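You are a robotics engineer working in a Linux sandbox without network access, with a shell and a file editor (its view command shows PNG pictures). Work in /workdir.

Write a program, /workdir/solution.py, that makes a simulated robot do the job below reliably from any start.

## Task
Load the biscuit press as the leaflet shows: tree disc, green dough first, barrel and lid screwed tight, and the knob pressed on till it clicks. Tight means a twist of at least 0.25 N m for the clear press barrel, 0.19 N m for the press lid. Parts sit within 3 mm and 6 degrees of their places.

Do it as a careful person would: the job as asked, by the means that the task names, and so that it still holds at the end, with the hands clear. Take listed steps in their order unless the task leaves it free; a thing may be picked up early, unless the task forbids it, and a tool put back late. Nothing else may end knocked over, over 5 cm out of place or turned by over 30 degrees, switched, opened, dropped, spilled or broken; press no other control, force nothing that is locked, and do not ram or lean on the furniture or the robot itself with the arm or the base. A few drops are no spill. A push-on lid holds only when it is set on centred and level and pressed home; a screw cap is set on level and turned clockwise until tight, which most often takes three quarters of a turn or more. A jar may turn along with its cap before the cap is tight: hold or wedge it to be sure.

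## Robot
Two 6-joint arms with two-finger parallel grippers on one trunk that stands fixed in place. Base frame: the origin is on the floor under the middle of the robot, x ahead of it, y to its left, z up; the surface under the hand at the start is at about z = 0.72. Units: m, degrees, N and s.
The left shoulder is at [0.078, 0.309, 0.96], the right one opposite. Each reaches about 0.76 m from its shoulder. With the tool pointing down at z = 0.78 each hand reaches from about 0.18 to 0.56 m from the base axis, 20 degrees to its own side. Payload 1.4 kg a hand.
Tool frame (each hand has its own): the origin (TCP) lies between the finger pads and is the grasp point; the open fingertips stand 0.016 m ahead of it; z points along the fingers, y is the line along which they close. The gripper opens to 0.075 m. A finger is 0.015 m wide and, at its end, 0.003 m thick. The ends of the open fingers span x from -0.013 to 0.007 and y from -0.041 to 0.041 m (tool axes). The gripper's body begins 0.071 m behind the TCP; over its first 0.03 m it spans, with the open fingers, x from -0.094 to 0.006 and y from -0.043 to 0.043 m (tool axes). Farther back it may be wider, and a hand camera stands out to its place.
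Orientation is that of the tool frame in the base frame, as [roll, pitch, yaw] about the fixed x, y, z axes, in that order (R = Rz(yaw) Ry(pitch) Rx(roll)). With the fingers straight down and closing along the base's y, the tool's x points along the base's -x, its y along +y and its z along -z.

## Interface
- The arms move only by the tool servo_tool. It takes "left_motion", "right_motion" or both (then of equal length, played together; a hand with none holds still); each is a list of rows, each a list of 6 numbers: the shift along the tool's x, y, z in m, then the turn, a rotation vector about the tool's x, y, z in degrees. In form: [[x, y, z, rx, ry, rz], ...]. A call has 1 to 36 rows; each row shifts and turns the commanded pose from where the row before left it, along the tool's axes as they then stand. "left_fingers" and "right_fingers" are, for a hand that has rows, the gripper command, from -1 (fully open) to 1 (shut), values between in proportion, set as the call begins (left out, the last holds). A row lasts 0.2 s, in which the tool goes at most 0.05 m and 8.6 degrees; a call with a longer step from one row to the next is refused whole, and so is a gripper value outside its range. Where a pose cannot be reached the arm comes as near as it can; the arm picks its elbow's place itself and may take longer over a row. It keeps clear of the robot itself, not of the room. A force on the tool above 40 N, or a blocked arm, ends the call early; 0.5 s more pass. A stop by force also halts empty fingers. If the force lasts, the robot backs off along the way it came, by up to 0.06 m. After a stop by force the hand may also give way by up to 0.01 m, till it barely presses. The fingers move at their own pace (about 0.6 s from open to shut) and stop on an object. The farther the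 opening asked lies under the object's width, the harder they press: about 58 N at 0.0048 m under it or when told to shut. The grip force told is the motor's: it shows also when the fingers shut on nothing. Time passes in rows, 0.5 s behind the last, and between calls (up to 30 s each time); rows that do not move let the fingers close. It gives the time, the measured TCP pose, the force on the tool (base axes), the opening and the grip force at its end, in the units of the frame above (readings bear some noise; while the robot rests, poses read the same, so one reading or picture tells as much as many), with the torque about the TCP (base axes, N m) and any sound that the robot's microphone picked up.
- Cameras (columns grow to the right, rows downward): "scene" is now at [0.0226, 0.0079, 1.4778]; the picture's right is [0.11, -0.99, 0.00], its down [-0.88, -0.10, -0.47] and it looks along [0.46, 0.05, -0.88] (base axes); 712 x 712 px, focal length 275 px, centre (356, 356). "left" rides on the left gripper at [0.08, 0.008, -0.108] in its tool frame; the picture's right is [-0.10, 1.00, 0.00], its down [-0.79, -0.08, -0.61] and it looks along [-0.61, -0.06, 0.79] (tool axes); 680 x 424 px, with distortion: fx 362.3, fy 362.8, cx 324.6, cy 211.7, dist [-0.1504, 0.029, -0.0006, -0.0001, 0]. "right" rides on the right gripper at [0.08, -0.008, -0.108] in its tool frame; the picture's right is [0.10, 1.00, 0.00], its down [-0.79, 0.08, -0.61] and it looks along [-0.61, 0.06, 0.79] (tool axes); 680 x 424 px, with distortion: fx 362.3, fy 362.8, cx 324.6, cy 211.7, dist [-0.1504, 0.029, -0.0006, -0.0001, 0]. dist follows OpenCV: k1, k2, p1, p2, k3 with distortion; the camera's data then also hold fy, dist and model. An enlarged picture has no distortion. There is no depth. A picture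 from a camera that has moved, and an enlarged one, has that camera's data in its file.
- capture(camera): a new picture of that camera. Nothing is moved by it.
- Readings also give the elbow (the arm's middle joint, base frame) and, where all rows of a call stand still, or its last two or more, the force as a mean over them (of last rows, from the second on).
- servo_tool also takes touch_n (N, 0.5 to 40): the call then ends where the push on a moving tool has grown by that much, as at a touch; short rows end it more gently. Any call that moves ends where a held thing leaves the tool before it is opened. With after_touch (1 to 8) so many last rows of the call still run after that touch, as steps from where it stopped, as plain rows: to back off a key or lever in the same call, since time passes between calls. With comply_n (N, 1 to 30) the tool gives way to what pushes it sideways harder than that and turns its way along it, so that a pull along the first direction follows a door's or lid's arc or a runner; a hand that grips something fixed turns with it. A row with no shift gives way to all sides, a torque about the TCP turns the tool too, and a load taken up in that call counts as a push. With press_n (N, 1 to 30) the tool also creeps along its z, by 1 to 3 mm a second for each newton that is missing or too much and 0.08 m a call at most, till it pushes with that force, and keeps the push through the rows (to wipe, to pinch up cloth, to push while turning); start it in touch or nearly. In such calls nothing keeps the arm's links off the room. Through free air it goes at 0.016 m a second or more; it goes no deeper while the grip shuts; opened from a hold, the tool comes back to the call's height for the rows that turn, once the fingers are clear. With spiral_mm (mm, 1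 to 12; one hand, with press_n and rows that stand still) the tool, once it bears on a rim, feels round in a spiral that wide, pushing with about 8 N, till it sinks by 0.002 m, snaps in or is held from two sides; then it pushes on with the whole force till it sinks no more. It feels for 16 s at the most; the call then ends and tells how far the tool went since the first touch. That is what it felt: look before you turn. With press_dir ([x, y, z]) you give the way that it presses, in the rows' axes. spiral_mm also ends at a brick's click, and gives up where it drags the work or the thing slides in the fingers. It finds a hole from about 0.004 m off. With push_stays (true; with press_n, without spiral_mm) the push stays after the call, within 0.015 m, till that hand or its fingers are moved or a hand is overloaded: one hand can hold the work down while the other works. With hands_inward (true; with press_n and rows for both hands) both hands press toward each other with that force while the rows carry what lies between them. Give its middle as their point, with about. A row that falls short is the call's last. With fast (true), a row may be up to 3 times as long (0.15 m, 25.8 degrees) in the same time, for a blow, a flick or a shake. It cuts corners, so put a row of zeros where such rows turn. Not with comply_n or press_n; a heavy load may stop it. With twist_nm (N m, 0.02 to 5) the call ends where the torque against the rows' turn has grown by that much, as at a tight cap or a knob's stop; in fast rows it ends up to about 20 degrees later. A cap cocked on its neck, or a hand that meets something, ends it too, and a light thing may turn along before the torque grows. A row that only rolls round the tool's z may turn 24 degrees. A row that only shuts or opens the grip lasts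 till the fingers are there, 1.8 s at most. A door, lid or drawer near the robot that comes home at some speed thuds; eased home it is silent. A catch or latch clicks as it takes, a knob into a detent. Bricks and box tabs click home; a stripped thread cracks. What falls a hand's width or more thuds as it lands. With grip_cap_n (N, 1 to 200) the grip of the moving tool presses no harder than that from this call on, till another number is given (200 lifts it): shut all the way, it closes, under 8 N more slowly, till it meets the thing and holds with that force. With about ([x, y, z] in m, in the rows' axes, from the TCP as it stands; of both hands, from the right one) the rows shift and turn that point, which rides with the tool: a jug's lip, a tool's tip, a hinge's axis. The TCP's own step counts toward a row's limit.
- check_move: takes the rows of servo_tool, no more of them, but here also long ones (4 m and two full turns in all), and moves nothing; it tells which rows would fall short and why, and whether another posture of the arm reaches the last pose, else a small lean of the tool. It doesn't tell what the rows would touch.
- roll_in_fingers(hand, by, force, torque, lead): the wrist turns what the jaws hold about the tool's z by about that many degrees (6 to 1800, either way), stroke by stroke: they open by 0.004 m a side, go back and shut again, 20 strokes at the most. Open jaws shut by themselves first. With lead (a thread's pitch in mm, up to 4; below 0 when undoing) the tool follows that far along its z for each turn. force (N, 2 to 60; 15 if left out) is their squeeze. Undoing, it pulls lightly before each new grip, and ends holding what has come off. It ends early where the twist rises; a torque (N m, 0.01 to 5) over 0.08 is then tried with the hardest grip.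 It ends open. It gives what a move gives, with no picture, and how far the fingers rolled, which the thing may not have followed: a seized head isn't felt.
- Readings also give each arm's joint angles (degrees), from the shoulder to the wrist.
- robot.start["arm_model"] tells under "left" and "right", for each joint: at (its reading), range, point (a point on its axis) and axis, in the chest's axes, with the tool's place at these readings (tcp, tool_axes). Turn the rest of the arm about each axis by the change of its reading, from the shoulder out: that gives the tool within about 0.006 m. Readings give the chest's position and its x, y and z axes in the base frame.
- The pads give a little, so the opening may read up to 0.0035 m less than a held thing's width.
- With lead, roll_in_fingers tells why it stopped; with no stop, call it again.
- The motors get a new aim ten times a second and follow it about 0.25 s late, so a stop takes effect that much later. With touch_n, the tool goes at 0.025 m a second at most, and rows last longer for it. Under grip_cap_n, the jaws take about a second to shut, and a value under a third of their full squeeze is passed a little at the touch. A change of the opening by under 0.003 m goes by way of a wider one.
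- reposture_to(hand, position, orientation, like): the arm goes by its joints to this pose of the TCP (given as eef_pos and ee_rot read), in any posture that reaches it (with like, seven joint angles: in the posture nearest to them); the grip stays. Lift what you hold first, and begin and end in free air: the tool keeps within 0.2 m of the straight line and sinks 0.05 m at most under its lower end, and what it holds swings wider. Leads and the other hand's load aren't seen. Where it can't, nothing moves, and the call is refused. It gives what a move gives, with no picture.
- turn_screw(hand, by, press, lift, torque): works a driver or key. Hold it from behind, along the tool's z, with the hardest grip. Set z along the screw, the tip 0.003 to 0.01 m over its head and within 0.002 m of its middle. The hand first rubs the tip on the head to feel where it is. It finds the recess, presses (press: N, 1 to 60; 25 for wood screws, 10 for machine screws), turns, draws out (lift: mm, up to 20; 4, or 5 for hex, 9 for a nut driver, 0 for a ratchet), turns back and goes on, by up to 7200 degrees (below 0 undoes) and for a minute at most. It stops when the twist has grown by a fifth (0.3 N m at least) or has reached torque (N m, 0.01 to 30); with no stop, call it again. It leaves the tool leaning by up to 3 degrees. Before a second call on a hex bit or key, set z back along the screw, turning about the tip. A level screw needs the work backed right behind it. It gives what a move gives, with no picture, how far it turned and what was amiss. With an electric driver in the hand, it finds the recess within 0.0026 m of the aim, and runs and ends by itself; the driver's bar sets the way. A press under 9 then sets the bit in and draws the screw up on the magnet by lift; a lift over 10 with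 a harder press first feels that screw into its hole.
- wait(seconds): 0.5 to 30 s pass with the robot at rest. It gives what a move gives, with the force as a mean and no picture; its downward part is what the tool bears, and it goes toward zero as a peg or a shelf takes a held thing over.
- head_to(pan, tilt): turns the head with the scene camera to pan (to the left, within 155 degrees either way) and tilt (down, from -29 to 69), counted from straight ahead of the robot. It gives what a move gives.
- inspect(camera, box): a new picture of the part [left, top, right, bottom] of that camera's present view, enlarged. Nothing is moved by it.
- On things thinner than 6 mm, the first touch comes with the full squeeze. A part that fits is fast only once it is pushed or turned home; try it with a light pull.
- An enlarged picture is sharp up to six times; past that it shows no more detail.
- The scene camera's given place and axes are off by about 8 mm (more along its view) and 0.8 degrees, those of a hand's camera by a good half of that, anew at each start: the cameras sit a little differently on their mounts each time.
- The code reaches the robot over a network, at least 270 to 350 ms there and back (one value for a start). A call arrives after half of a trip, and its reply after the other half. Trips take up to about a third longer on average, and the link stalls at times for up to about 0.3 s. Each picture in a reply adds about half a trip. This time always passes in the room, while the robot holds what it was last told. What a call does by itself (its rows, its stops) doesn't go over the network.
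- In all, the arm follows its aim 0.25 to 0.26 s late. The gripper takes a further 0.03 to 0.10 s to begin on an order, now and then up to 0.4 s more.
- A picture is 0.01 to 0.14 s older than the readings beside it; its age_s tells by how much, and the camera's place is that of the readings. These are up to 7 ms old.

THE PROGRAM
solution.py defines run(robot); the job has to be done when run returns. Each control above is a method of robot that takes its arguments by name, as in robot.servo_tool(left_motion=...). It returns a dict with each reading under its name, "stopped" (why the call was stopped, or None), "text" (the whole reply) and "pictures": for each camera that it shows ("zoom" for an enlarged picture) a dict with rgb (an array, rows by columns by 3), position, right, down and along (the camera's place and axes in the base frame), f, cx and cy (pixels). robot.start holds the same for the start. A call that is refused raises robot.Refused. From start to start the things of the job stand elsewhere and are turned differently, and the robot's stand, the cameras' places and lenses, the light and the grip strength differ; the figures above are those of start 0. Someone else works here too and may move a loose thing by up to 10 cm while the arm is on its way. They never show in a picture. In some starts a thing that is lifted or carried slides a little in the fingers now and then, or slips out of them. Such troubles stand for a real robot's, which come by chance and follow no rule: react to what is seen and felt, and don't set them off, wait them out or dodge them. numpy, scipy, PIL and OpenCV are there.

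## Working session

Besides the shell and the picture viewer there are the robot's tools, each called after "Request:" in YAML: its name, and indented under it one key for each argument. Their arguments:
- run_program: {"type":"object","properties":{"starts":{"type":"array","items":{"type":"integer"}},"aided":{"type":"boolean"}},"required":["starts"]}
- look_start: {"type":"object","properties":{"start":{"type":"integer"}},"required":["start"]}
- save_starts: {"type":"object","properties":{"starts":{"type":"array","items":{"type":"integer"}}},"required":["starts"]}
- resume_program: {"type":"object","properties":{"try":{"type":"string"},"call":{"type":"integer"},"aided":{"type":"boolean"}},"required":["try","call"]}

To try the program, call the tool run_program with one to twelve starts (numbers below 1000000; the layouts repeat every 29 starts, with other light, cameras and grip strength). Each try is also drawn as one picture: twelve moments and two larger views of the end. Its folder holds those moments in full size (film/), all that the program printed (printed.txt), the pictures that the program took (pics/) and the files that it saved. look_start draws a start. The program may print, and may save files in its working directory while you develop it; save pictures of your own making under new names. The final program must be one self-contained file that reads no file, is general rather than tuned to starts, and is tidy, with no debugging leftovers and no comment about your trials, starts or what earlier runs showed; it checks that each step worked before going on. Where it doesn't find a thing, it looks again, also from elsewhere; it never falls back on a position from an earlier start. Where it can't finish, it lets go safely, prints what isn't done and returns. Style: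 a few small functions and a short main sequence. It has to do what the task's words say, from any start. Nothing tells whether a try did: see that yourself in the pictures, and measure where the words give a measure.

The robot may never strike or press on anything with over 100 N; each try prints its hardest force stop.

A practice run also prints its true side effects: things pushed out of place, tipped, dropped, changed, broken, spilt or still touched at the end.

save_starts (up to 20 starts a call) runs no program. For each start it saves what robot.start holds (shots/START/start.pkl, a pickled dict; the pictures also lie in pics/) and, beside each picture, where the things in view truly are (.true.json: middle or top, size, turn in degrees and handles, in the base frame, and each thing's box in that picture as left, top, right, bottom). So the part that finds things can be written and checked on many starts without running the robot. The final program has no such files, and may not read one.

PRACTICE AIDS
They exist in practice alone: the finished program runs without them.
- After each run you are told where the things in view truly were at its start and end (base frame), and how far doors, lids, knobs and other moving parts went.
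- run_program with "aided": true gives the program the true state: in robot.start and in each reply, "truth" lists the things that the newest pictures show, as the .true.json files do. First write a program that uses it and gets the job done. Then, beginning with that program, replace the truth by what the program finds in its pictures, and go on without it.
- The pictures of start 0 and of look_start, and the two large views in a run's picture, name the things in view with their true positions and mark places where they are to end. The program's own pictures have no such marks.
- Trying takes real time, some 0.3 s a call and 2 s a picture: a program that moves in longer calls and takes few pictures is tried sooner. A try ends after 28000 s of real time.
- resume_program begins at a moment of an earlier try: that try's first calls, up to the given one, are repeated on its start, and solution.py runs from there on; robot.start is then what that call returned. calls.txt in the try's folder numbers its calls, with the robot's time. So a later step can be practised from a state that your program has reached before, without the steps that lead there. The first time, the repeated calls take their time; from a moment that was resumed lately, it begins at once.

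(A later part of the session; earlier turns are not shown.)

```bash
cd /workdir && cat src/5_plan.py src/6_bench.py
```

```text
# ---------------------------------------------------------------- planning

PAD = np.array([0.001, 0.0, 0.012])       # the point between the pads through which a gripped part's axis runs
INLAND = 0.36                             # from this x on, a carried part is well over the table
THREADS = {BARREL: 0.0045, LID: 0.0045}   # how much higher a part sits before it is screwed down
LEANS = {BARREL: 15, PLUNGER: 30}         # the most that the tool may lean as it puts a part in, if not 45
ROBOT = np.array([(-10, 0, 0.86, 10.16), (0.06, 0.3, 1, 0.05), (0.06, -0.3, 1, 0.05)])   # trunk and shoulders as posts

# The fingertips' height on a part, its width there, its height in the press, and its height as it enters.
Fit = namedtuple("Fit", "tips width seat mouth")
FITS = {shape: Fit(*np.array(mm) * MM) for shape, mm in {
    FOOT: (13, 57, 0, 0), DISC: (-4, 47, 13.5, 25.8), BARREL: (74, 48, 16.7, 25.8), GREEN_ROLL: (20, 37, 16, 114.3),
    CREAM_ROLL: (20, 37, 50, 114.3), PLUNGER: (48, 12, 84, 114.3), LID: (3.5, 56, 105.2, 177.6),
    KNOB: (8, 38, 165.5, 177.6)}.items()}


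def opening(shape):
    return min(FITS[shape].width + 0.03, WIDEST)


def hand_hull(width):
    """Balls (x, y, z, radius) in the tool frame that stand for the fingers, gripper, wrist and camera."""
    levels = [(16, -6, 4.5, -3), (3, -16, 4, 1), (-10, -27, 6, 2), (-35, -46, 14, 4), (-64, -70, 26, 6)]
    fingers = [(x, side * (width / MM / 2 + y), z, r) for z, back, y, r in levels
               for x in np.linspace(back, 7, 3) for side in (-1, 0, 1)]
    boxes = [((-44, 0, -85), (45, 45, 12), 10), ((-44, 0, -150), (12, 12, 35), 24), ((88, 0, -120), (9, 16, 9), 19),
             ((35, 0, -135), (25, 1, 1), 15)]
    balls = [np.c_[grid(half, half) + middle, np.full(27, r)] for middle, half, r in boxes]
    return np.concatenate([fingers, *balls]) * MM


def balls_of(body):
    """Balls (x, y, z, radius) that cover a body."""
    heights = np.linspace(0, body.shape.height, 2 + int(body.shape.height / 0.025))
    return np.array([(*body.at(z), body.shape.radius_at(z)) for z in heights])


def posts_of(body):
    """Upright cylinders (x, y, top, radius) that cover a body."""
    posts = balls_of(body)
    posts[:, 2] += posts[:, 3] * norm(flat(body.axis))
    posts[:-1, 2] = np.maximum(posts[:-1, 2], posts[1:, 2])
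    return posts


def clearance(p, R, hull, posts):
    """For each tool pose: how far the hull stays from the posts, and how far above the table."""
    points = p[:, None] + hull[:, :3] @ R.transpose(0, 2, 1)
    beside = np.hypot(points[..., :1] - posts[:, 0], points[..., 1:2] - posts[:, 1]) - posts[:, 3]
    apart = np.maximum(beside, points[..., 2:] - posts[:, 2]).min(2, initial=1.0)
    return (apart - hull[:, 3]).min(1), (points[..., 2] - hull[:, 3]).min(1) - TABLE


def gripped(shape, lean):
    """A part in the tool frame, gripped with the tool leaning against its axis."""
    axis = UP @ facing(0, lean)
    corner = 0.0065 * abs(axis[0]) + 0.004 * abs(axis[2])
    height = min(FITS[shape].tips + corner, shape.height - 0.003 - corner if abs(lean) > 70 else 1)
    return Body(shape, PAD - axis * height, axis)


def pose_for(held, place, R):
    """The tool pose nearest to orientation R that brings a held part to a place."""
    R = swing(R @ held.axis, place.axis) @ R
    return place.base - R @ held.base, R


def lookout(hand, p, R, sight):
    """Draws tool positions back till the camera has the point `sight` well in its picture."""
    eye, along = p + R @ hand.mount[0], R @ hand.mount[1][:, 2]
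    ahead, steepest = unit(flat(along)), np.minimum(np.arcsin(-along[..., 2]) + np.radians(21), 1.5)
    short = (eye - sight)[..., 2] / np.tan(steepest) - ((sight - eye) * ahead).sum(-1)
    return p - ahead * np.clip(short, 0, 0.16)[..., None]


def approach(hand, held, place, rise, sight, posts, aside=0.0):
    """The best side from which to come down on a place: its score, and the pose from which to look first.

    A part in the hand would hide the sight, so that pose may lie aside."""
    R = turn(np.arange(0, 360, 10)[:, None] * place.axis) @ swing(held.axis, place.axis)
    p = place.base - R @ held.base
    first = lookout(hand, p + UP * (rise + 0.015 + (0 if aside else 2.5 * hand.unsure)), R, sight) + R[..., 1] * aside
    stops = [p, p + UP * rise / 2, p + UP * rise, (p + UP * rise + first) / 2, first]
    q = np.array([joints(hand.sign, stop + hand.drift, R) for stop in stops])
    score, free, bent = np.full(len(R), -np.inf), hand.leeway(q).min(0), q[..., 2].min(0)
    ok, hull = (free > 2) & (bent > 40), hand_hull(opening(held.shape))
    if ok.any():
        apart, above = np.min([clearance(stop[ok], R[ok], hull, posts) for stop in stops], 0)
        for stop in stops[3:] if aside else []:
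            apart = np.minimum(apart, clearance(stop[ok], R[ok], balls_of(held), posts)[0])
        room = np.minimum(apart, 6 * above) / MM
        ease = np.minimum(free, 20) + np.minimum(bent, 60) - abs(q[0, :, 5]) / 10 - abs(q[0, :, 4] - 90) / 5
        ease -= 400 * np.maximum(INLAND - first[:, 0], 0) if aside else 0
        ease -= 150 * abs(R[:, 2, 1]) + sum(16 * (norm(turn_of(R @ failed.T)) < 30) for failed in hand.failed)
        score[ok] = np.where(room < 6, room - 30, np.minimum(room, 12) + (np.minimum(room, 30) + ease[ok]) / 4)
    return score.max(), (first[score.argmax()] + hand.drift, R[score.argmax()])


def delivery(hand, held, place, posts):
    """The approach for a part that is held."""
    sight = np.r_[place.base[:2], TABLE]
    return max((approach(hand, held, place, 0.015, sight, posts, aside) for aside in (-0.06, 0.06)),
               key=lambda option: option[0])


def raised(hand, pose, height):
    """Joint angles for the pose lifted to at least that height, and drawn in or out as far as the reach asks."""
    p = np.r_[pose[0][:2], max(pose[0][2], height)]
    q = joints(hand.sign, p - np.outer(sorted(np.arange(-0.1, 0.3, 0.01), key=abs), unit(hand.outward(p))), pose[1])
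    return q[np.minimum(hand.leeway(q), 1).argmax()]


def travel(hand, pose, posts, width=None):
    """Goes up, across and down to a pose, as low as the things on the table allow."""
    hand.bound = [pose[1]]
    hull, ways = np.concatenate([hand_hull(WIDEST)] + ([balls_of(hand.held)] if hand.held else [])), []
    tall = posts[:, 2] > TABLE + 0.25
    for height in np.arange(TABLE + 0.05, TABLE + 0.37, 0.02):
        ends = np.array([raised(hand, hand.pose, height), raised(hand, pose, height)])
        if hand.leeway(ends).min() > -2:
            across = np.linspace(*ends, 2 + int(np.ptp(ends, axis=0).max() / (4 if hand.held else 5)))
            p, R = map(np.array, zip(*[hand.pose_at(q) for q in across]))
            room = min(np.min(clearance(p - hand.drift, R, hull, posts[~tall])), 0.03)
            ways.append((room + min(clearance(p - hand.drift, R, hull, posts[tall])[0].min(), 0.005), across))
    if not ways:
        raise Trouble("no way leads there")
    across = max(ways, key=lambda way: way[0])[1]
    hand.follow([*hand.line(hand.pose, hand.pose_at(across[0]), 0.025), *across], width)
    hand.learn(np.sign(across[-1] - across[0]) * (abs(across[-1] - across[0]) > 2))
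    hand.settle(pose, (8, 8, 8), 1, step=0.02)


# ---------------------------------------------------------------- the table

CELLS = np.mgrid[18:75:8, -64:65:8, :1].reshape(3, -1).T * 0.01 + UP * TABLE
PLAN = (np.mgrid[10:100, -70:71, :1] * 0.01).reshape(3, 90, 141).transpose(1, 2, 0) + UP * TABLE   # a point per cm
# The tilts at which a part that has fallen may come to rest.
TILTS = {DISC: [26], BARREL: [90], GREEN_ROLL: [22, 90], CREAM_ROLL: [22, 90], PLUNGER: [100], LID: [180, 90],
         KNOB: [180, 64]}
# For the pale parts, the weights of: contour fitted, edges on all sides, edges in all, colour inside.
WEIGHTS = {BARREL: (1.6, 0.8, 0, 0), PLUNGER: (0.97, 0.48, 0.48, -1), CREAM_ROLL: (0.55, 1.1, 0, 0)}


def panorama(robot, pan):
    """An enlarged view of the table from the head."""
    robot.head_to(pan=pan, tilt=60)
    lens = robot.start["pictures"]["scene"]
    side, middle, top = int(0.8 * lens["f"]), int(lens["cx"]), int(lens["cy"] - 0.42 * lens["f"])
    left, right = (robot.inspect(camera="scene", box=[x, top, x + side, top + side])["pictures"]["zoom"]
                   for x in (middle - side, middle))
    exposure = np.median((left["rgb"][:, -4:].mean(1) + 1) / (right["rgb"][:, :4].mean(1) + 1), 0)
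    return View({**left, "rgb": np.hstack([left["rgb"], right["rgb"] * exposure])}, camera_pose(left))


def resting(shape, axis=UP, floor=0.0):
    """The part with that axis, resting on a floor with its middle over the origin."""
    r, z = shape.section.T
    drop = ((shape.height / 2 - z) * axis[2] + r * norm(flat(axis))).max()
    return centred(shape, UP * (floor + drop), axis)


def stances(shape):
    """The ways in which a part may rest, in groups, the likeliest first."""
    yield [resting(shape, floor=0.02 if shape in (DISC, STAR, HEART) else 0)]
    for tilt in TILTS.get(shape, []):
        count = int(np.ceil(150 * shape.height * np.sin(np.radians(tilt)) + 6 * (tilt < 170)))
        yield [resting(shape, turn(UP * 360 * k / count) @ turn([0, tilt, 0]) @ UP) for k in range(count)]


def proof(view, body):
    """How surely a body is seen; 1 or more is sure. The press must show its red foot, the plunger no colour."""
    if isinstance(body.shape, Stack):
        red = search(view, body._replace(shape=FOOT), grid([3 * MM, 3 * MM, 0], [MM, MM, 1]), 1.5 * MM).match
        return (red > 0.06) * body.match / (0.43 if len(body.shape.rings) else 0.57)
    points, normals, kinds = body.contour(view.eye, 1.5 * MM)
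    sectors = heading((normals @ view.R).T) // 45
    every, *each = [agreement(view, (points[some], normals[some], kinds[some]), np.zeros((1, 3)), None, 0.5)[0]
                    for some in [slice(None)] + [sectors == k for k in set(sectors)]]
    inside = sample(view.rgb, view.pixels(points - 2 * MM * normals)[None])[0][kinds == OUTLINE] + 1
    signs = body.match, np.mean(each), every, np.mean(1 - inside.min(1) / inside.max(1))
    return np.dot(WEIGHTS.get(body.shape, (0.5, 1, 0, 0)), signs) + 0.03 * (body.axis[2] > 0.98)


def mistaken(view, body):
    """Whether a green part is more like the other one: the disc has a hole in its middle, the roll has none."""
    core = view.pixels(body.middle + grid([3 * MM, 3 * MM, 0], [MM, MM, 1]))
    solid = sample(view.coloured(GREEN), core[None]).mean() > 0.7
    return body.shape is (DISC if solid else GREEN_ROLL)


def spot(view, groups, cells, taken, vain):
    """The part, resting like one of the models in the cells, with its proof as match.

    It is not where other bodies stand, and less likely behind them or where a hand has looked in vain."""
    found = [groups[0][0]]
    for models in groups:
        for body in scan(view, models, cells):
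            axis = body.axis if angle(body.axis, UP) > 12 else UP
            middle = view.toward(body.middle, TABLE + models[0].middle[2])
            place = view.toward(middle, max(middle[2], TABLE + 0.015))
            apart = [norm(flat(place - other.middle)) / (body.shape.radius + other.shape.radius) for other in taken]
            if norm(middle - body.middle) < 0.05 and min(apart, default=1) > 0.8:
                doubts = [other.hides(view.eye, middle[None])[0] for other in taken]
                doubts += [other.shape is body.shape and norm(middle - other.middle) < 0.02 for other in vain]
                doubts += [abs(angle(body.axis, UP) - angle(models[0].axis, UP)) > 15]
                sure = proof(view, body) - 0.2 * any(doubts) - 0.5 * mistaken(view, body)
                found.append(centred(body.shape, middle, axis, sure))
    return best(found)


def likeliest(view, body):
    """The body, or the same part resting there in another way if that is seen more surely."""
    groups = stances(body.shape) if body.shape.colour and body.shape in TILTS and body.match < 0.9 else []
    rivals = [rival for models in groups for rival in scan(view, models, [body.middle - models[0].middle])]
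    return max([body, *rivals], key=lambda rival: proof(view, rival) + rival.match + 0.05 * (rival is body))


class Bench:
    """The robot, where the loose parts are, and which parts are in the press."""

    def __init__(self, robot):
        self.robot, self.hands = robot, [Hand(robot, side) for side in ("left", "right")]
        self.parts, self.vain = {}, []                # loose parts as the head sees them; those no hand found there
        self.loaded, self.needed = {FOOT: 0.0}, FOOT  # the heights of the parts in the press; the next one
        self.fixed, self.room = ROBOT, None           # other obstacles; how far the table is bare around each point

    def stack(self, *more):
        """The loaded parts, and more as they would sit if just put in."""
        added = {shape: FITS[shape].seat + THREADS.get(shape, 0) for shape in more}
        return Stack(list({**added, **self.loaded}.items()))

    @property
    def press(self):
        return self.parts[FOOT]._replace(shape=self.stack())

    @property
    def holder(self):
        return next((hand for hand in self.hands if hand.held), None)

    def by_reach(self, shape):
        return sorted(self.hands, key=lambda hand: norm(hand.outward(self.parts[shape].base)))

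    def bodies(self, *without):
        return [body._replace(shape=self.stack(self.needed)) if shape is FOOT else body
                for shape, body in self.parts.items() if shape not in without]

    def posts(self, *without):
        return np.concatenate([self.fixed] + [posts_of(body) for body in self.bodies(*without)])

    def park(self, hand):
        """Takes a hand out of the head's view; what it holds stays low and above the table."""
        pose = np.array([0.31, 0.51 * hand.sign, 0.97]), facing(40 * hand.sign, 10)
        if hand.held and not hand.grips(hand.held.shape):
            self.parts[hand.held.shape], hand.held = Body(hand.held.shape, flat(hand.load.middle) + UP * TABLE), None
        if hand.held:
            p = np.array([0.4, 0.38 * hand.sign, TABLE + 0.14 + FITS[hand.held.shape].tips])
            pose = hand.pose_at(raised(hand, (p, swing(hand.outward(hand.pose[0]), hand.outward(p)) @ hand.pose[1]), 0))
        elif hand.read("grasp_force") > 5:
            hand.fingers(hand.width + 0.015)
        if norm(hand.pose[0] - pose[0]) > 0.04:
            travel(hand, pose, self.posts(), None if hand.held else WIDEST)
        if hand.width > WIDEST - 2 * MM:
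            hand.calibrate()
        hand.bound = []

    def views(self):
        """Views of the table: from the head, then from each hand."""
        for pan in (0, 30, -30):
            yield panorama(self.robot, pan)
        for hand in self.hands:
            for x, y, yaw in () if hand.held else ((0.3, 0.2, -10), (0.45, 0.35, -70)):
                pose = np.array([x, y * hand.sign, 0.98]), facing(yaw * hand.sign)
                travel(hand, hand.pose_at(raised(hand, pose, 0)), self.posts())
                eye, R = chain(hand.pose, hand.mount)
                view = View(hand.zoom(np.zeros((1, 3)), 0.2), (eye - hand.drift, R))
                self.park(hand)
                yield view

    def note(self, view, shape):
        """Finds a part in the view: where it was, near there, or anywhere; tells whether it did."""
        groups, tries = list(stances(shape)), []
        if shape is FOOT:
            groups = [[Body(stack, np.zeros(3))] for stack in (self.stack(), self.stack(self.needed))]
        if shape in self.parts:
            old, place = self.parts[shape], flat(self.parts[shape].middle) + UP * TABLE
            model = groups[0] if old.axis[2] > 0.98 else [resting(shape, old.axis)]
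            tries = [([model], [place], 1), (groups, place + grid([0.08, 0.08, 0], [0.08, 0.08, 1]), 0.92)]
        taken = [self.press if body.shape is FOOT else body for body in self.parts.values() if body.match]
        for some, cells, least in tries + [([models], CELLS, 1) for models in groups]:
            body = spot(view, some, cells, taken, self.vain)
            if body.match > (1 if shape is FOOT else least):
                self.parts[shape] = body._replace(shape=shape)
                return True
        return False

    def chart(self, view):
        """Maps the room on the table. Red that is no part is on the leaflet, which the hands must keep clear of."""
        uv, known = view.pixels(PLAN), False
        for *point, radius in np.concatenate([balls_of(body) for body in self.bodies()]):
            known |= norm(uv - view.pixels(point)) * view.pitch(point) < 1.3 * radius + 0.01
        bare = known | (sample(view.bare(), uv) > 0.5)
        self.room = cv2.distanceTransform(np.uint8(bare), cv2.DIST_L2, 5) * 0.01
        red = view.coloured(REDDISH) * (view.rgb[..., 0] > 0.6 * np.median(view.rgb))
        red = ~known & (sample(cv2.blur(red, (9, 9)), uv) > 0.3)
        front = PLAN[red & (red.cumsum(0) == 1)]
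        self.fixed = np.concatenate([ROBOT, np.c_[front + UP * 0.27, np.full(len(front), 0.02)]])

    def survey(self, needed):
        """Parks the hands and finds the loose things, looking on till the foot and the needed one are seen."""
        self.needed = needed
        for hand in self.hands:
            self.park(hand)
        self.parts = {shape: body._replace(match=0.0) for shape, body in self.parts.items()}
        gone = list(self.loaded)[1:] + [hand.held.shape for hand in self.hands if hand.held]
        missing, first = [shape for shape in (*FITS, STAR, HEART) if shape not in gone], None
        for view in self.views():
            missing, first = [shape for shape in missing if not self.note(view, shape)], first or view
            if FOOT not in missing and needed not in missing:
                break
        if FOOT in missing:
            raise Trouble("the press foot is not found")
        if needed in missing:
            self.parts.pop(needed, None)
        self.chart(first)

    def merit(self, shape, hand):
        """For each point of the plan, how well a part would stand there: with room around it, and handy to reach."""
        hands = self.hands if shape is FOOT or norm(hand.outward(self.press.base)) > 0.47 else [hand]
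        posts, x, y = self.posts(shape), PLAN[..., 0], abs(PLAN[..., 1])
        room = (norm(PLAN[..., None, :2] - posts[:, :2]) - posts[:, 3]).min(2)
        far = abs(np.array([norm(hand.outward(PLAN)) for hand in hands]) - 0.35)
        apart = np.minimum(room, 0.08) + np.minimum(room, 0.13) / 3
        bare = 9 * np.minimum(self.room, shape.radius + 0.025) + np.minimum(self.room, 0.09) / 3
        effort = np.maximum(far.max(0), 0.04) / 3 + np.maximum(far.min(0), 0.06) * 2 + y / 50 + np.maximum(y, 0.4)
        return apart + bare - effort + 2 * np.minimum(x, 0.33) + 0.4 * np.minimum(x, INLAND + 0.02)

    def free_spots(self, shape, hand):
        """Up to five places, well apart, where a part may be put; the best first."""
        merit, spots = self.merit(shape, hand), []
        least = merit.max() - 0.15
        while len(spots) < 5 and merit.max() > least:
            spots.append(PLAN.reshape(-1, 3)[merit.argmax()])
            merit -= norm(PLAN - spots[-1]) < 0.1
        return spots

    def handy(self):
        """Whether the press stands about as well as it can."""
        merit = self.merit(FOOT, None).ravel()
        return merit[norm(PLAN - self.press.base).argmin()] > merit.max() - 0.025
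```

```bash
cd /workdir && cat src/7_job.py
```

```text
# ---------------------------------------------------------------- picking up and setting down

Grip = namedtuple("Grip", "score hand held pose")


def find(view, guess, spread, others=()):
    body = seek(view, guess, spread, others)
    if not body.seen:
        raise Trouble(f"the {body.shape.name} is not seen where it should be")
    return body


def rise(part):
    """How far above its grip the fingers are clear of a part."""
    upright = part.shape.height - FITS[part.shape].tips + 0.018
    return upright if part.axis[2] > 0.8 else part.shape.radius + 0.025


def leans(goal):
    """The angles between tool and part that may suit a goal."""
    if goal.axis[2] < 0.5:
        return [sign * lean for lean in range(45, 176, 10) for sign in (-1, 1)]
    return range(0, LEANS.get(goal.shape, 45) + 1, 5) if goal.base[2] > TABLE + 0.015 else range(-65, 66, 5)


def best_grip(bench, hands, goals):
    """The hand, grip and first viewpoint that suit both the part's place and one of its goals."""
    part, options = bench.parts[goals[0].shape], []
    on_press = norm(flat(goals[0].base - bench.press.base)) < MM
    posts, around = bench.posts(part.shape), bench.posts(part.shape, FOOT if on_press else None)
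    for hand in hands:
        for lean in leans(goals[0]):
            held = gripped(part.shape, lean)
            pick, pose = approach(hand, held, part, rise(part), part.base, posts)
            put = max(delivery(hand, held, goal, around)[0] for goal in goals) if pick > 0 else pick
            options.append(Grip(min(pick, put) + (pick + put) / 4 - min(abs(lean - 15), 60) / 8, hand, held, pose))
    return max(options, key=lambda grip: grip.score)


def check_load(hand, view, others=()):
    """Measures anew how the part sits in the fingers. It may have slid, but it has to be midway between them."""
    held = find(view, hand.load, 0.02, others).seen_from(hand.pose)
    if abs(held.at((PAD - held.base) @ held.axis)[1]) > 2.5 * MM:
        raise Trouble(f"the {held.shape.name} is not seen between the fingers")
    hand.held = held


def come_to_part(bench, grip):
    """Goes to where the hand sees the part, and returns the part as that hand sees it."""
    hand, known = grip.hand, bench.parts[grip.held.shape]
    travel(hand, grip.pose, bench.posts(), opening(known.shape))
    view = hand.look([hand.own(known)], 0.03 + hand.unsure)
    bench.vain.append(known)
    part = find(view, likeliest(view, seek(view, hand.own(known), 0.03 + hand.unsure)), 0.01)
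    bench.vain.pop()
    if angle(part.axis, UP) < 10:
        part = hand.level(part, 1.0)
    hand.compare(part, known)
    bench.parts[known.shape] = centred(part.shape, known.middle, part.axis, part.match)
    if angle(part.axis, known.axis) > 30:
        raise Trouble(f"the {part.shape.name} lies another way")
    return part


def fetch(bench, grip, goals):
    """Picks a part up."""
    shape, hand, part = grip.held.shape, grip.hand, come_to_part(bench, grip)
    grip = best_grip(bench, [hand], goals)
    if grip.score < 0:
        raise Trouble(f"there is no room to grip the {shape.name}")
    p, R = pose_for(grip.held, part, grip.pose[1])
    travel(hand, (p + UP * rise(part), R), bench.posts(shape))
    part = find(hand.look([part], 0.012), part, 0.02)
    p, R = pose_for(grip.held, part, R)
    hand.settle((p + UP * rise(part), R), (6, 6, 20), 2, PAD)
    hand.settle((p, R), (2.5, 2.5, 1.5), 6, PAD)
    hand.fingers(0)
    if not hand.grips(shape):
        raise Trouble(f"the fingers missed the {shape.name}")
    part = part.seen_from(hand.pose)
    hand.held = Body(shape, part.base * [1, 0, 1], unit(part.axis * [1, 0, 1]))
    del bench.parts[shape]


def let_go(hand):
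    hand.go(hand.pose)
    hand.fingers(WIDEST)
    if hand.grips(hand.held.shape):
        hand.fingers(0)
        raise Trouble("the fingers have no room to open")
    hand.held = None


def stands(bench, hand, part):
    """Upright goals on free spots. A part that stands already needs no choice of them."""
    spots = bench.free_spots(part.shape, hand)
    return [Body(part.shape, place) for place in spots[:1 if part.axis[2] > 0.8 and not hand.held else None]]


def beds(bench, hand, part, tilt=None):
    """Goals on free spots where the part lies so that a hand can turn it on toward upright from there."""
    tilt, posts = tilt or max(TILTS[part.shape][-1], 90), bench.posts(part.shape)
    axes = [turn(UP * yaw) @ turn([0, tilt, 0]) @ UP for yaw in range(0, 360 if tilt < 180 else 1, 20)]
    goals = [resting(part.shape, axis).carried((place, np.eye(3)))
             for place in bench.free_spots(part.shape, hand) for axis in axes]
    scores = [max(approach(either, gripped(part.shape, tilt - 44), goal, rise(goal), goal.base, posts)[0]
                  for either in bench.hands) for goal in goals]
    return [goal for goal, score in zip(goals, scores) if score >= min(max(scores), 25)]


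def headstands(bench, hand, part):
    return beds(bench, hand, part, 180)


def set_down(bench, hand, goals=None):
    """Sets the part that a hand holds down at one of the goals, or else on any free spot."""
    lean = angle(hand.held.axis, -UP) * (hand.held.shape in TILTS)
    goals = goals or (stands if lean < 70 else beds if lean < 150 else headstands)(bench, hand, hand.load)
    goal = max(goals, key=lambda goal: delivery(hand, hand.held, goal, bench.posts())[0])
    _, pose = delivery(hand, hand.held, goal, bench.posts())
    p, R = pose_for(hand.held, hand.own(goal), pose[1])
    travel(hand, (p + UP * 0.025, R), bench.posts())
    with suppress(Trouble):
        check_load(hand, hand.look([hand.load], 0.01))
    p, R = pose_for(hand.held, hand.own(goal), R)
    hand.nudge((p - UP * 0.005, R), free=False)
    let_go(hand)
    bench.parts[goal.shape] = goal


def move(bench, shape):
    """Stands the part on a free spot, or else lays it there, or else moves what is in its way. Tells what was moved."""
    part = bench.parts[shape]
    near = [body for body in bench.bodies(shape, FOOT, DISC, STAR, HEART) if norm(body.middle - part.middle) < 0.2]
    for body in [part] + sorted(near, key=lambda body: norm(body.middle - part.middle) - body.shape.height):
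        for places in [stands] if body.axis[2] > 0.8 else [stands, beds] if body.axis[2] > -0.5 else [beds, headstands]:
            goals = {hand: places(bench, hand, body) for hand in bench.hands}
            grip = max((best_grip(bench, [hand], goals[hand]) for hand in bench.hands), key=lambda grip: grip.score)
            if grip.score > 0:
                fetch(bench, grip, goals[grip.hand])
                set_down(bench, grip.hand, goals[grip.hand])
                return body.shape
    raise Trouble(f"there is no room to grip the {shape.name}")


# ---------------------------------------------------------------- at the press

# The rims that each part has to pass, in mm: height on the press, play, depth to which it is led past.
RIMS = {DISC: [], BARREL: [(25.8, 1.3, 4)], GREEN_ROLL: [(114.3, 1.6, 10)], CREAM_ROLL: [(114.3, 1.6, 10)],
        PLUNGER: [(114.3, 0.9, 8)], LID: [(169, 1.6, 6), (155, 1.0, 8), (114.3, 1.0, 4)], KNOB: [(177.6, 1.1, 4)]}
TIGHT = {BARREL: 0.25, LID: 0.19}   # N m
DRAG = 0.12                         # N m that the wrist's friction may add to a twist


def on_axis(press, shape, height):
    """The part with its underside at that height of the press."""
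    return Body(shape, press.at(height), press.axis)


def offset(part, press):
    """How far a part's underside is from the press's axis, and how high up the press."""
    height = (part.base - press.base) @ press.axis
    return norm(part.base - press.at(height)), height


def come_to_press(bench, hand, pose):
    """Goes to a pose from which the hand sees the whole press, and returns the press as that hand sees it."""
    travel(hand, pose, bench.posts())
    press, load = hand.own(bench.press), [hand.load] if hand.held else []
    view = hand.look([press, *load], 0.02 + hand.unsure)
    if hand.held:
        check_load(hand, view)
    foot = seek(view, press._replace(shape=FOOT), 0.035 + hand.unsure, load)
    press = hand.level(find(view, foot._replace(shape=press.shape), 0.02, load), 0.5)
    hand.compare(press, bench.press)
    return press


def sight(hand, press):
    """Measures the held part and the press in one picture; returns the press."""
    view = hand.look([press, hand.load], 0.008)
    check_load(hand, view, [press])
    return find(view, press, 0.02, [hand.load])


def hover(hand, press, R, height, play, bias=0.0):
    """Holds the part at that height and no farther than play from the axis, or from a line that is bias beside it."""
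    for _ in range(8):
        p, R = pose_for(hand.held, on_axis(press, hand.held.shape, height), R)
        hand.settle((p + bias, R), (0.8 * play / MM, 0.8 * play / MM, 2.5), 8, hand.held.base)
        press = sight(hand, press)
        if offset(hand.load, press._replace(base=press.base + bias))[0] < play:
            break
    return press


def pass_rim(hand, press, R, rim, play, depth):
    """Lowers the part past a rim by depth. Whenever it lands on the rim, the next aim is more to the other side."""
    bias = np.zeros(3)
    for _ in range(7):
        press = hover(hand, press, R, rim + 0.004, play, bias)
        p, R = pose_for(hand.held, on_axis(press, hand.held.shape, rim - depth - 0.003), R)
        hand.nudge((p + bias, R), 0.004, free=False)
        press = sight(hand, press)
        if offset(hand.load, press)[1] < rim - depth / 2:
            return press
        bias = 0.7 * bias + 0.8 * MM * unit(flat(press.at(rim) - hand.load.base))
        hand.nudge((hand.pose[0] + UP * 0.008, hand.pose[1]))
        press = sight(hand, press)
    raise Trouble(f"the {hand.held.shape.name} does not go in")


def click(hand):
    """Presses the knob down, harder and harder, till it is heard to snap on."""
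    p, R = hand.pose
    for push in (10, 20, 30):
        hand.go((p - UP * 0.008, R), 0.01, push=push)
        if "snap" in hand.reply["text"] or "click" in hand.reply["text"]:
            return
    raise Trouble("the knob does not click")


def put_in(bench, hand):
    """Brings the held part into the press, lets go and checks how it sits."""
    shape = hand.held.shape
    pose = delivery(hand, hand.held, on_axis(bench.press, shape, FITS[shape].mouth), bench.posts(FOOT))[1]
    press, R = come_to_press(bench, hand, pose), pose[1]
    hand.nudge(pose_for(hand.held, on_axis(press, shape, FITS[shape].mouth + 0.018), R), 0.015)
    press = sight(hand, press)
    for rim in RIMS[shape]:
        press = pass_rim(hand, press, R, *np.array(rim) * MM)
    if shape is DISC:
        tips = (FINGERTIP - hand.held.base) @ hand.held.axis
        press = hover(hand, press, R, FITS[DISC].mouth + 0.005 - tips.min(), MM)
    if shape is PLUNGER:
        hand.nudge(pose_for(hand.held, on_axis(press, shape, FITS[shape].seat + 0.002), R), free=False)
    if shape is KNOB:
        click(hand)
    let_go(hand)
    with suppress(Trouble):
        return check_seat(bench, hand, press, shape)
    return look_down(bench, hand, shape)


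def dough_in(view, roll):
    """How clearly the colour of a roll's top shows through the barrel, from 0 to 1."""
    disc = grid([0.016, 0.016, 0], [MM, MM, 1])
    points = roll.at(roll.shape.height) + disc[norm(disc) < 0.016]
    red, green, blue = sample(view.rgb, view.pixels(points)[None])[0][view.shows(points)].sum(0) + 1
    tint = green - (red + blue) / 2 if roll.shape is GREEN_ROLL else min((red - blue) / 1.6, 3 * (red - green))
    return np.clip(8 * tint / green, 0, 1)


def measure(view, press, shape):
    """A part that has been put into the press. In the barrel, a roll is known by its colour, the plunger by height."""
    part = on_axis(press, shape, FITS[shape].seat + THREADS.get(shape, 0) / 2)
    if shape in ROLLS:
        return part._replace(match=dough_in(view, part))
    if shape is PLUNGER:
        part = search(view, part, np.outer(np.arange(-10, 31) * MM, press.axis), MM, [press])
        return fit(view, part, MM, (MM, 1), [press])
    return seek(view, part, 0.012, [press])


def check_seat(bench, hand, press, shape):
    """Measures how a part sits in the press, and books it in if it sits right; returns the press and the part."""
    press = press._replace(shape=Stack([part for part in bench.loaded.items() if part[0] is not shape]))
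    low, high = FITS[shape].seat, FITS[shape].seat + THREADS.get(shape, 0)
    view = hand.look([press, on_axis(press, shape, high)], 0.01)
    press = find(view, press, 0.02, [on_axis(press, shape, low)])
    part = measure(view, press, shape)
    aside, height = offset(part, press)
    if not part.seen or aside > 2.5 * MM or angle(part.axis, press.axis) > 5 or not low - 0.003 < height < high + 0.003:
        raise Trouble(f"the {shape.name} is not seen in its place")
    bench.loaded[shape] = height
    return press, part


def flatten(hand, press):
    """Pats a disc that may lean in the foot down with the fingertips, drawing them inward; across, then along."""
    start = hand.pose
    for R in (turn(-90 * UP) @ start[1], start[1]):
        for width, height in ((38, 50), (38, 17), (29, 6), (20, -4), (20, 50)):
            hand.fingers(width * MM)
            hand.nudge((press.at(height * MM) - R @ FINGERTIP.mean(0), R), free=False)
    hand.nudge(start)
    hand.fingers(WIDEST)


def look_down(bench, hand, shape):
    """Goes straight above the place of a part and checks it from there; returns the press and the part."""
    R = facing(heading(hand.outward(bench.press.base)) + 90)
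    above = max(FITS[shape].seat + 0.07, FITS[shape].mouth)
    pose = pose_for(gripped(shape, 0), on_axis(hand.own(bench.press), shape, above), R)
    press = come_to_press(bench, hand, pose)
    if shape is DISC:
        flatten(hand, press)
    return check_seat(bench, hand, press, shape)


def stroke(hand, push):
    """Grips and, bearing down, turns half a turn clockwise or till the thread ends; returns the twists at its end."""
    hand.fingers(0)
    (p, R), twists = hand.pose, []
    for degrees in range(0, 181, 30):
        pose = p, turn(-degrees * UP) @ R
        hand.go(pose, 0.015, push=push)
        twists += [twist for twist in hand.read("wrist_torque")[2:] if degrees and twist > 2 * DRAG]
        if len(twists) > 1:
            break
    hand.go(pose, 0.015)
    return twists


def tighten(bench, shape):
    """Screws the part down from above, bearing on it so that the foot stands still till the thread is tight."""
    hand, held, twists = bench.by_reach(FOOT)[0], gripped(shape, 0), []
    (press, part), R = look_down(bench, hand, shape), hand.pose[1]
    for _ in range(9):
        hand.nudge(pose_for(held, on_axis(press, shape, bench.loaded[shape] + 0.002), R), 0.015)
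        press, part = check_seat(bench, hand, press, shape)
        if sum(twist > TIGHT[shape] + DRAG for twist in twists) > 1 and bench.loaded[shape] < FITS[shape].seat + MM:
            return True
        hand.settle(pose_for(held, part._replace(axis=press.axis), R), (2, 2, 2), 5)
        start = hand.pose
        twists += stroke(hand, (30 if shape is BARREL else 26) + 2 * min(len(twists), 3))
        press = press._replace(base=np.r_[press.seen_from(start).carried(hand.pose).base[:2], press.base[2]])
        hand.held = held
        let_go(hand)
        hand.go((hand.pose[0], turn(-90 * UP) @ start[1]))
    raise Trouble(f"the {shape.name} does not get tight")


# ---------------------------------------------------------------- the job

def set_out(bench, shape):
    """Stands the foot where there is room and both hands reach it."""
    if bench.holder:
        moved = bench.holder.held.shape
        set_down(bench, bench.holder)
        return moved is shape
    return bench.handy() or move(bench, shape) is shape


def load(bench, shape):
    """Puts a part into the press, or does what has to come first: frees the hand, makes room, stands the part up."""
    goal, hand = on_axis(bench.press, shape, FITS[shape].mouth), bench.holder
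    if hand and (hand.held.shape is not shape or delivery(hand, hand.held, goal, bench.posts(FOOT))[0] < 0
                 or angle(hand.held.axis, -UP) > LEANS.get(shape, 45) + 12):
        return set_down(bench, hand)
    if not hand and shape not in bench.parts:
        return look_down(bench, bench.by_reach(FOOT)[0], shape)
    if not hand:
        grip = best_grip(bench, bench.hands, [goal])
        if grip.score < 0:
            move(bench, shape)
            return False
        fetch(bench, grip, [goal])
    return put_in(bench, bench.holder)


def dare(bench, action, *arguments):
    """The result of an action; if it goes wrong, says how and gives None."""
    try:
        return action(bench, *arguments)
    except (Trouble, bench.robot.Refused, ValueError, cv2.error) as trouble:
        print(trouble)


def work(bench, step, shape, afresh):
    """Looks at the table and works on a step; to begin afresh, it only sets down what is held."""
    bench.survey(shape)
    return set_down(bench, bench.holder) if afresh and bench.holder else step(bench, shape)


def persist(bench, step, shape):
    """Works on a step till it is done, coming from other sides after a failure; tells whether it got done."""
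    for attempt in range(12):
        for hand in bench.hands:
            hand.failed = hand.failed + hand.bound if attempt else []
        if dare(bench, work, step, shape, attempt % 4 == 3):
            return True
    return False


def withdraw(bench):
    """Sets down whatever is still held and takes the hands clear."""
    for hand in bench.hands:
        for _ in range(3):
            if hand.held:
                dare(bench, set_down, hand)
            dare(bench, Bench.park, hand)


def run(robot):
    bench = Bench(robot)
    steps = [(set_out, FOOT), (load, DISC), (load, BARREL), (tighten, BARREL), (load, GREEN_ROLL), (load, CREAM_ROLL),
             (load, PLUNGER), (load, LID), (tighten, LID), (load, KNOB)]
    while steps and persist(bench, *steps[0]):
        del steps[0]
    withdraw(bench)
    print("not done: " + ", ".join(f"{step.__name__} {shape.name}" for step, shape in steps) if steps else "done")
```

```bash
cd /workdir && cat dev/lib.py dev/sv.py dev/crop.py dev/dbg0.py dev/dbg1.py; cat mk.sh go.sh lg2.sh; ls runs/049_start132 | head -150 | tr '\n' ' '
```

```text
import glob,pickle,time,sys,os
exec(''.join(open(f).read()+'\n' for f in sorted(glob.glob('/workdir/src/[0-9]*.py'))))
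np.set_printoptions(precision=4,suppress=True,linewidth=170)
NAMES=dict(foot=FOOT,tree=DISC,star=STAR,heart=HEART,barrel=BARREL,green=GREEN_ROLL,cream=CREAM_ROLL,lid=LID,knob=KNOB,plunger=PLUNGER)
def loadpic(tag):
    c,rep,tr=pickle.load(open(tag+'.pkl','rb')); c['rgb']=cv2.imread(tag+'.png')[...,::-1].copy(); return c,rep,tr
def true_body(tr,shape):
    t=[t for t in tr if t['name'].endswith(shape.name)]
    if not t: return None
    return Body(shape,np.array(t[0]['centre'])-UP*shape.height/2)
def draw(view,bodies,scale=1,img=None):
    im=np.clip(view.rgb,0,255).astype(np.uint8)[...,::-1].copy() if img is None else img
    if scale!=1: im=cv2.resize(im,None,fx=scale,fy=scale,interpolation=cv2.INTER_CUBIC)
    for b in bodies:
        P,N,K=b.contour(view.eye,max(8*view.pitch(b.middle)/scale,MM)); ok=view.shows(P,[o for o in bodies if o is not b])
        for (u,v),k,o in zip((view.pixels(P)+.5)*scale-.5,K,ok):
            if o: cv2.circle(im,(int(u*16),int(v*16)),12,[(255,255,0),(0,255,255),(255,0,0)][k],-1,cv2.LINE_AA,4)
    return im
def unpk(t): return Body(NAMES[t[0]] if isinstance(t[0],str) else Stack([(NAMES[n],z) for n,z in t[0]]),*t[1:])
def loadview(f):
    d=pickle.load(open(f,'rb')); v=View(dict(rgb=cv2.imdecode(d['png'],1),f=d['f'],cx=d['centre'][0]+.5,cy=d['centre'][1]+.5),d['pose'],d['jaws']); return v,d
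def mm(v): return np.round(np.array(v)*1e3,1)
def sb(b): return f"{b.shape.name.replace('press ','')} {mm(b.base)} a{turn_of(swing(UP,b.axis))[:2].round(1)} m{b.match:.2f}"
def replies(d):
    o=[]
    with open(d+'/replies.pkl','rb') as f:
        while True:
            try: o.append(pickle.load(f))
            except EOFError: return o
def rp(L,h): return np.array(L[h+'_eef_pos']),Rotation.from_euler('xyz',L[h+'_ee_rot'],degrees=True).as_matrix()
def pano(d):
    if os.path.exists(d+'/pano.pkl'):
        a,b,tr=pickle.load(open(d+'/pano.pkl','rb')); a['rgb']=cv2.imread(d+'/pano.png')[...,::-1].copy()
    else:
        a,_,_=loadpic(d+'/half_0'); b,_,_=loadpic(d+'/half_1'); tr=pickle.load(open(d+'/truth.pkl','rb')); k=a['f']/b['f']
        im=cv2.warpAffine(b['rgb'],np.array([[k,0,a['cx']-.5-k*(b['cx']-.5)],[0,k,a['cy']-.5-k*(b['cy']-.5)]]),(int(a['cx']+k*(712-b['cx']))-1,712),flags=cv2.INTER_CUBIC,borderMode=cv2.BORDER_REPLICATE)
        im[:,:705]=a['rgb'][:,:705]; a['rgb']=im
    return View(a,camera_pose(a)),tr
PANOS=sorted(glob.glob('/workdir/runs/008_start*')+glob.glob('/workdir/runs/030_start*'))
# sv.py RUNDIR n n n ... : montage of saved views with found bodies
exec(open('/workdir/dev/lib.py').read())
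d=glob.glob('/workdir/runs/'+sys.argv[1])[0]; ims=[]
for n in sys.argv[2:]:
    if not n.isdigit(): d=glob.glob('/workdir/runs/'+n)[0]; continue
    v,r=loadview(f'{d}/v{int(n):03}.pkl'); last={}
    for x in r['rec']: last[str(x['found'][0])]=unpk(x['found'])
    im=draw(v,list(last.values())); im=cv2.resize(im,(680,424)) if im.shape[:2]!=(424,680) else im
    cv2.putText(im,n,(5,20),0,.7,(0,0,255),2); ims.append(im)
if len(ims)%2 and len(ims)>1: ims.append(ims[0]*0)
cv2.imwrite('/workdir/tmp/m.png',np.vstack([np.hstack(ims[i:i+2]) for i in range(0,len(ims),2)]))
# crop.py name run:n ... : crops around the true place of a part
exec(open('/workdir/dev/lib.py').read())
ims=[]
for a in sys.argv[2:]:
    r,n=a.split(':'); v,d=loadview(glob.glob(f'runs/{r}')[0]+f'/v{int(n):03}.pkl'); name=sys.argv[1]
    if 'truth' in d: t=d['truth'][name]
    else:
        import re
        L=open(glob.glob(f'runs/{r}')[0]+'/log.txt').read(); L=L[:L.index(f'survey@{n} ')]; m=re.findall(r'\|'+name+r' (\[.*?\]) y(\S+) t(\d+)',L)[-1]; t=(np.array(eval(m[0]))/1e3,m[1],m[2])
    u=v.pixels(np.array(t[0])); im=cv2.getRectSubPix(np.clip(v.rgb,0,255).astype(np.uint8)[...,::-1].copy(),(170,170),tuple(map(float,u))); im=cv2.resize(im,None,fx=2,fy=2,interpolation=cv2.INTER_CUBIC)
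    cv2.putText(im,f'{a} t{t[2]}',(3,14),0,.5,(0,0,255),1); ims.append(im)
while len(ims)%4: ims.append(ims[0]*0)
cv2.imwrite('tmp/m.png',np.vstack([np.hstack(ims[i:i+4]) for i in range(0,len(ims),4)]))
import re,builtins,pickle,os
np.set_printoptions(precision=4,suppress=True,linewidth=200)
def log(*a):
    with open('log.txt','a') as f: builtins.print(re.sub(r'(?<=\S) +',' ',' '.join(map(str,a))).replace('[ ','[').replace(' ]',']'),file=f)
SH=dict(foot=FOOT,tree=DISC,star=STAR,heart=HEART,barrel=BARREL,green=GREEN_ROLL,cream=CREAM_ROLL,lid=LID,knob=KNOB,plunger=PLUNGER)
GAP=True
def mm(v): return np.round(np.array(v)*1e3,1)
def rp(L,h): return np.array(L[h+'_eef_pos']),Rotation.from_euler('xyz',L[h+'_ee_rot'],degrees=True).as_matrix()
class Spy:
    def __init__(s,r): s.r=r; s.Refused=r.Refused; s.start=r.start; 'scene' in r.start['pictures'] or r.start['pictures'].update(r.capture(camera='scene')['pictures']); s.truth={}; s.note(r.start,True); s.last=r.start; s.aim={h:rp(r.start,h) for h in ('left','right')}
    def note(s,rep,quiet=False):
        o=''
        for t in rep.get('truth') or []:
            n=[k for k,v in SH.items() if t['name'].endswith(v.name)]; n=n[0] if n else t['name']
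            key=(t['centre'],t.get('yaw'),t.get('tilt'))
            if n in s.truth and s.truth[n]!=key: o+=f" |{n} {[round(x*1e3) for x in key[0]]} y{key[1]} t{key[2]}"
            s.truth[n]=key
        return o
    def true(s,shape):
        n=[k for k,v in SH.items() if v is shape][0]
        return Body(shape,np.array(s.truth[n][0])-UP*shape.height/2)
    def __getattr__(s,name):
        def call(**kw):
            L=getattr(s.r,name)(**kw); n=s.r._n-1; s.n=n; o=s.note(L)
            h=kw.get('hand') or ('left' if 'left_motion' in kw else 'right' if 'right_motion' in kw else None)
            if name=='check_move':
                if 'short' in L['text'] or n<12: log(f'#{n}',L['text'][:200])
            elif h:
                s.last=L
                for row in kw.get(h+'_motion',[]): s.aim[h]=chain(s.aim[h],(np.array(row[:3]),turn(row[3:])))
                sg=1 if h=='left' else -1; gap=f"gap{mm(s.aim[h][0]-L[h+'_eef_pos'])}{(joints(sg,*s.aim[h])-joints(sg,*rp(L,h))).round(1)}" if GAP else ''
                pickle.dump((n,h,s.aim[h],{k:v for k,v in L.items() if k not in('pictures','text')}),open('replies.pkl','ab'))
                extra=[l for l in L['text'].split('\n') if l and not l.startswith(('left_','right_','left joints','right joints','chest','head pan','time_s'))]
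                opt={k:v for k,v in kw.items() if not k.endswith('_motion') and k!='hand'}
                log(f"#{n} t{L['time_s']} {h[0]} {mm(L[h+'_eef_pos'])} {gap} F{np.round(L[h+'_force']).astype(int)} T{L[h+'_wrist_torque']} w{mm(L[h+'_gripper_width'])} g{L[h+'_grasp_force']:.0f}",name if name!='servo_tool' else '',opt or '',*extra,o)
            elif o: log(f'#{n}',name,o)
            return L
        return call
def draw(view,bodies,scale=1):
    im=np.clip(view.rgb,0,255).astype(np.uint8)[...,::-1].copy()
    if scale!=1: im=cv2.resize(im,None,fx=scale,fy=scale,interpolation=cv2.INTER_CUBIC)
    for b in bodies:
        P,N,K=b.contour(view.eye,max(7*view.pitch(b.middle)/scale,MM)); ok=view.shows(P,[o for o in bodies if o is not b])
        for (u,v),k,o in zip((view.pixels(P)+.5)*scale-.5,K,ok):
            if o: cv2.circle(im,(int(u*16),int(v*16)),12,[(255,255,0),(0,255,255),(255,0,0)][k],-1,cv2.LINE_AA,4)
    return im
def sb(b): return f"{b.shape.name.replace('press ','')} {mm(b.base)} a{turn_of(swing(UP,b.axis))[:2].round(1)} m{b.match:.2f}"
def pk(b): return ([k for k,v in SH.items() if v is b.shape][0],b.base,b.axis,b.match)
def dump(n,view,**kw):
    pickle.dump(dict(png=cv2.imencode('.png',np.clip(view.rgb,0,255).astype(np.uint8))[1],f=view.f,centre=view.centre,pose=(view.eye,view.R),jaws=view.jaws,**kw),open(f'v{n:03}.pkl','wb'))

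# ---- debugging wrappers
GAP=False
def _wrap(name,show):
    f=globals()[name]
    def g(*a,**k):
        r=f(*a,**k); show(r,*a,**k); return r
    g.__name__=name; globals()[name]=g
def _enter(name,txt=lambda *a,**k:''):
    f=globals()[name]
    def g(*a,**k):
        log('==',name,txt(*a,**k))
        return f(*a,**k)
    g.__name__=name; globals()[name]=g
def print(*a): log('!!',*a); builtins.print(*a)
def pk(b): return ([k for k,v in SH.items() if v is b.shape][0] if not isinstance(b.shape,Stack) else [(pk(Body(s,0))[0],z) for s,z in b.shape.parts],b.base,b.axis,b.match)
def _rec(r,view,guess,others,args):
    log(f'   see@{SPY.n}',sb(r),'d',mm(r.base-guess.base))
    view.rec=getattr(view,'rec',[])+[dict(guess=pk(guess),found=pk(r),others=[pk(o) for o in others],args=args)]
    dump(SPY.n,view,rec=view.rec)
_wrap('seek',lambda r,view,guess,spread,others=():_rec(r,view,guess,others,spread))
def _rel(part,press):
    b=part.seen_from((press.base,swing(UP,press.axis))); return f'{mm(b.base)} tilt {angle(b.axis,UP):.1f}'
_wrap('sight',lambda r,hand,*a:log('   OFF',_rel(hand.load,r)))
_wrap('check_seat',lambda r,*a:log('   SEAT',_rel(r[1],r[0]),round(r[1].match,2)))
_wrap('dough_in',lambda r,*a:log('   DOUGH',round(r,2)))
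_wrap('best_grip',lambda r,*a:log('   GRIP',r.hand.side[0],round(angle(r.held.axis,-UP)),f's{r.score:.0f}'))
_wrap('stroke',lambda r,hand,push:log('   FELT',np.round(np.array(r)*100).astype(int)) if r else 0)
_enter('fetch',lambda b,g,goal,*a:goal[0].shape.name); _enter('tighten'); _enter('set_down')
_enter('put_in'); _enter('pass_rim',lambda h,p,R,*a:mm(a))
_chart=Bench.chart
def chart(self,view):
    _chart(self,view); o=''
    for s,b in self.parts.items():
        n=pk(b)[0]; e=b.middle-SPY.true(s).middle if n in SPY.truth else np.zeros(3)
        o+=f' {n}{b.match*100:.0f}'+(f'!!{mm(e)}' if norm(e)>.04 else '')
    log(f'   survey@{SPY.n}',o); dump(SPY.n,view,rec=[dict(found=pk(b)) for b in self.parts.values()])
Bench.chart=chart
_cmp=Hand.compare
def compare(self,seen,known):
    log('   drift',mm(self.drift),'->',mm(seen.base-known.base),'offs',self.offsets.round(1)); _cmp(self,seen,known)
Hand.compare=compare
_sv=Bench.survey
def survey(self,n):
    import time
    if time.time()-T0>LIMIT: raise Trouble('out of time')
    _sv(self,n)
Bench.survey=survey
import time; T0=time.time(); LIMIT=3000
_run=run
def run(robot):
    global SPY
    import time; SPY=Spy(robot); t0=time.time(); _run(SPY); log('real',round(time.time()-t0),'cpu',round(time.process_time()))
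_wrap('likeliest',lambda r,view,body:log('   LIKE',sb(body),round(proof(view,body),2),'->',sb(r),round(proof(view,r),2)) if r is not body else 0)
_views=Bench.views
def views(self):
    for k,v in enumerate(_views(self)):
        if k: dump(SPY.n,v,rec=[],truth=dict(SPY.truth)); log(f'   view{k}@{SPY.n}')
        yield v
Bench.views=views
cat src/[1-9]*.py dev/dbg0.py dev/dbg1.py $1 > solution.py
python3 -m py_compile solution.py
sh mk.sh "dev/xgo.py $2"; echo "FROM=$1" >> solution.py
# lg2.sh RUN from to : log lines between call numbers
awk -v a=$2 -v b=$3 '{ if (match($0,/^#[0-9]+/)) n=substr($0,2,RLENGTH-1)+0; if (n>=a && n<=b) print }' runs/$1/log.txt | sed "s/ T\[[^]]*\]//; s/{'[a-z_]*': \(-\?[0-9.]\{3\}\)[0-9]*}/f\1/; s/^ *//; s/ dough roll//; s/ t[0-9]*\.[0-9] / /" | cut -c1-${4:-170}
calls.txt film film.png log.txt pics printed.txt replies.pkl solution.py v011.pkl v015.pkl v018.pkl v028.pkl v037.pkl v041.pkl v044.pkl v055.pkl v058.pkl v061.pkl v064.pkl v069.pkl v072.pkl v075.pkl v086.pkl v091.pkl v094.pkl v102.pkl v112.pkl v115.pkl v118.pkl v128.pkl v131.pkl v139.pkl v142.pkl v145.pkl v150.pkl v153.pkl v154.pkl v157.pkl v184.pkl v210.pkl v236.pkl v253.pkl v272.pkl v277.pkl v281.pkl v286.pkl v290.pkl v293.pkl v301.pkl v304.pkl v308.pkl v312.pkl v315.pkl v318.pkl v327.pkl v330.pkl v335.pkl v340.pkl v343.pkl v346.pkl v354.pkl v366.pkl v369.pkl v374.pkl v377.pkl v380.pkl v388.pkl v391.pkl v394.pkl v399.pkl v402.pkl v405.pkl v410.pkl v413.pkl v416.pkl v428.pkl v431.pkl v436.pkl v438.pkl v441.pkl v446.pkl v451.pkl v454.pkl v458.pkl v466.pkl v469.pkl v476.pkl v479.pkl v483.pkl v486.pkl v490.pkl v493.pkl v496.pkl v501.pkl v506.pkl v507.pkl v510.pkl v528.pkl v533.pkl v536.pkl v539.pkl v545.pkl v548.pkl v553.pkl v556.pkl v561.pkl 
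```

```bash
cd /workdir && grep -n -i "barrel" runs/049_start132/printed.txt | cut -c1-260 | sed -n 1,110p
```

```text
(no output)
```

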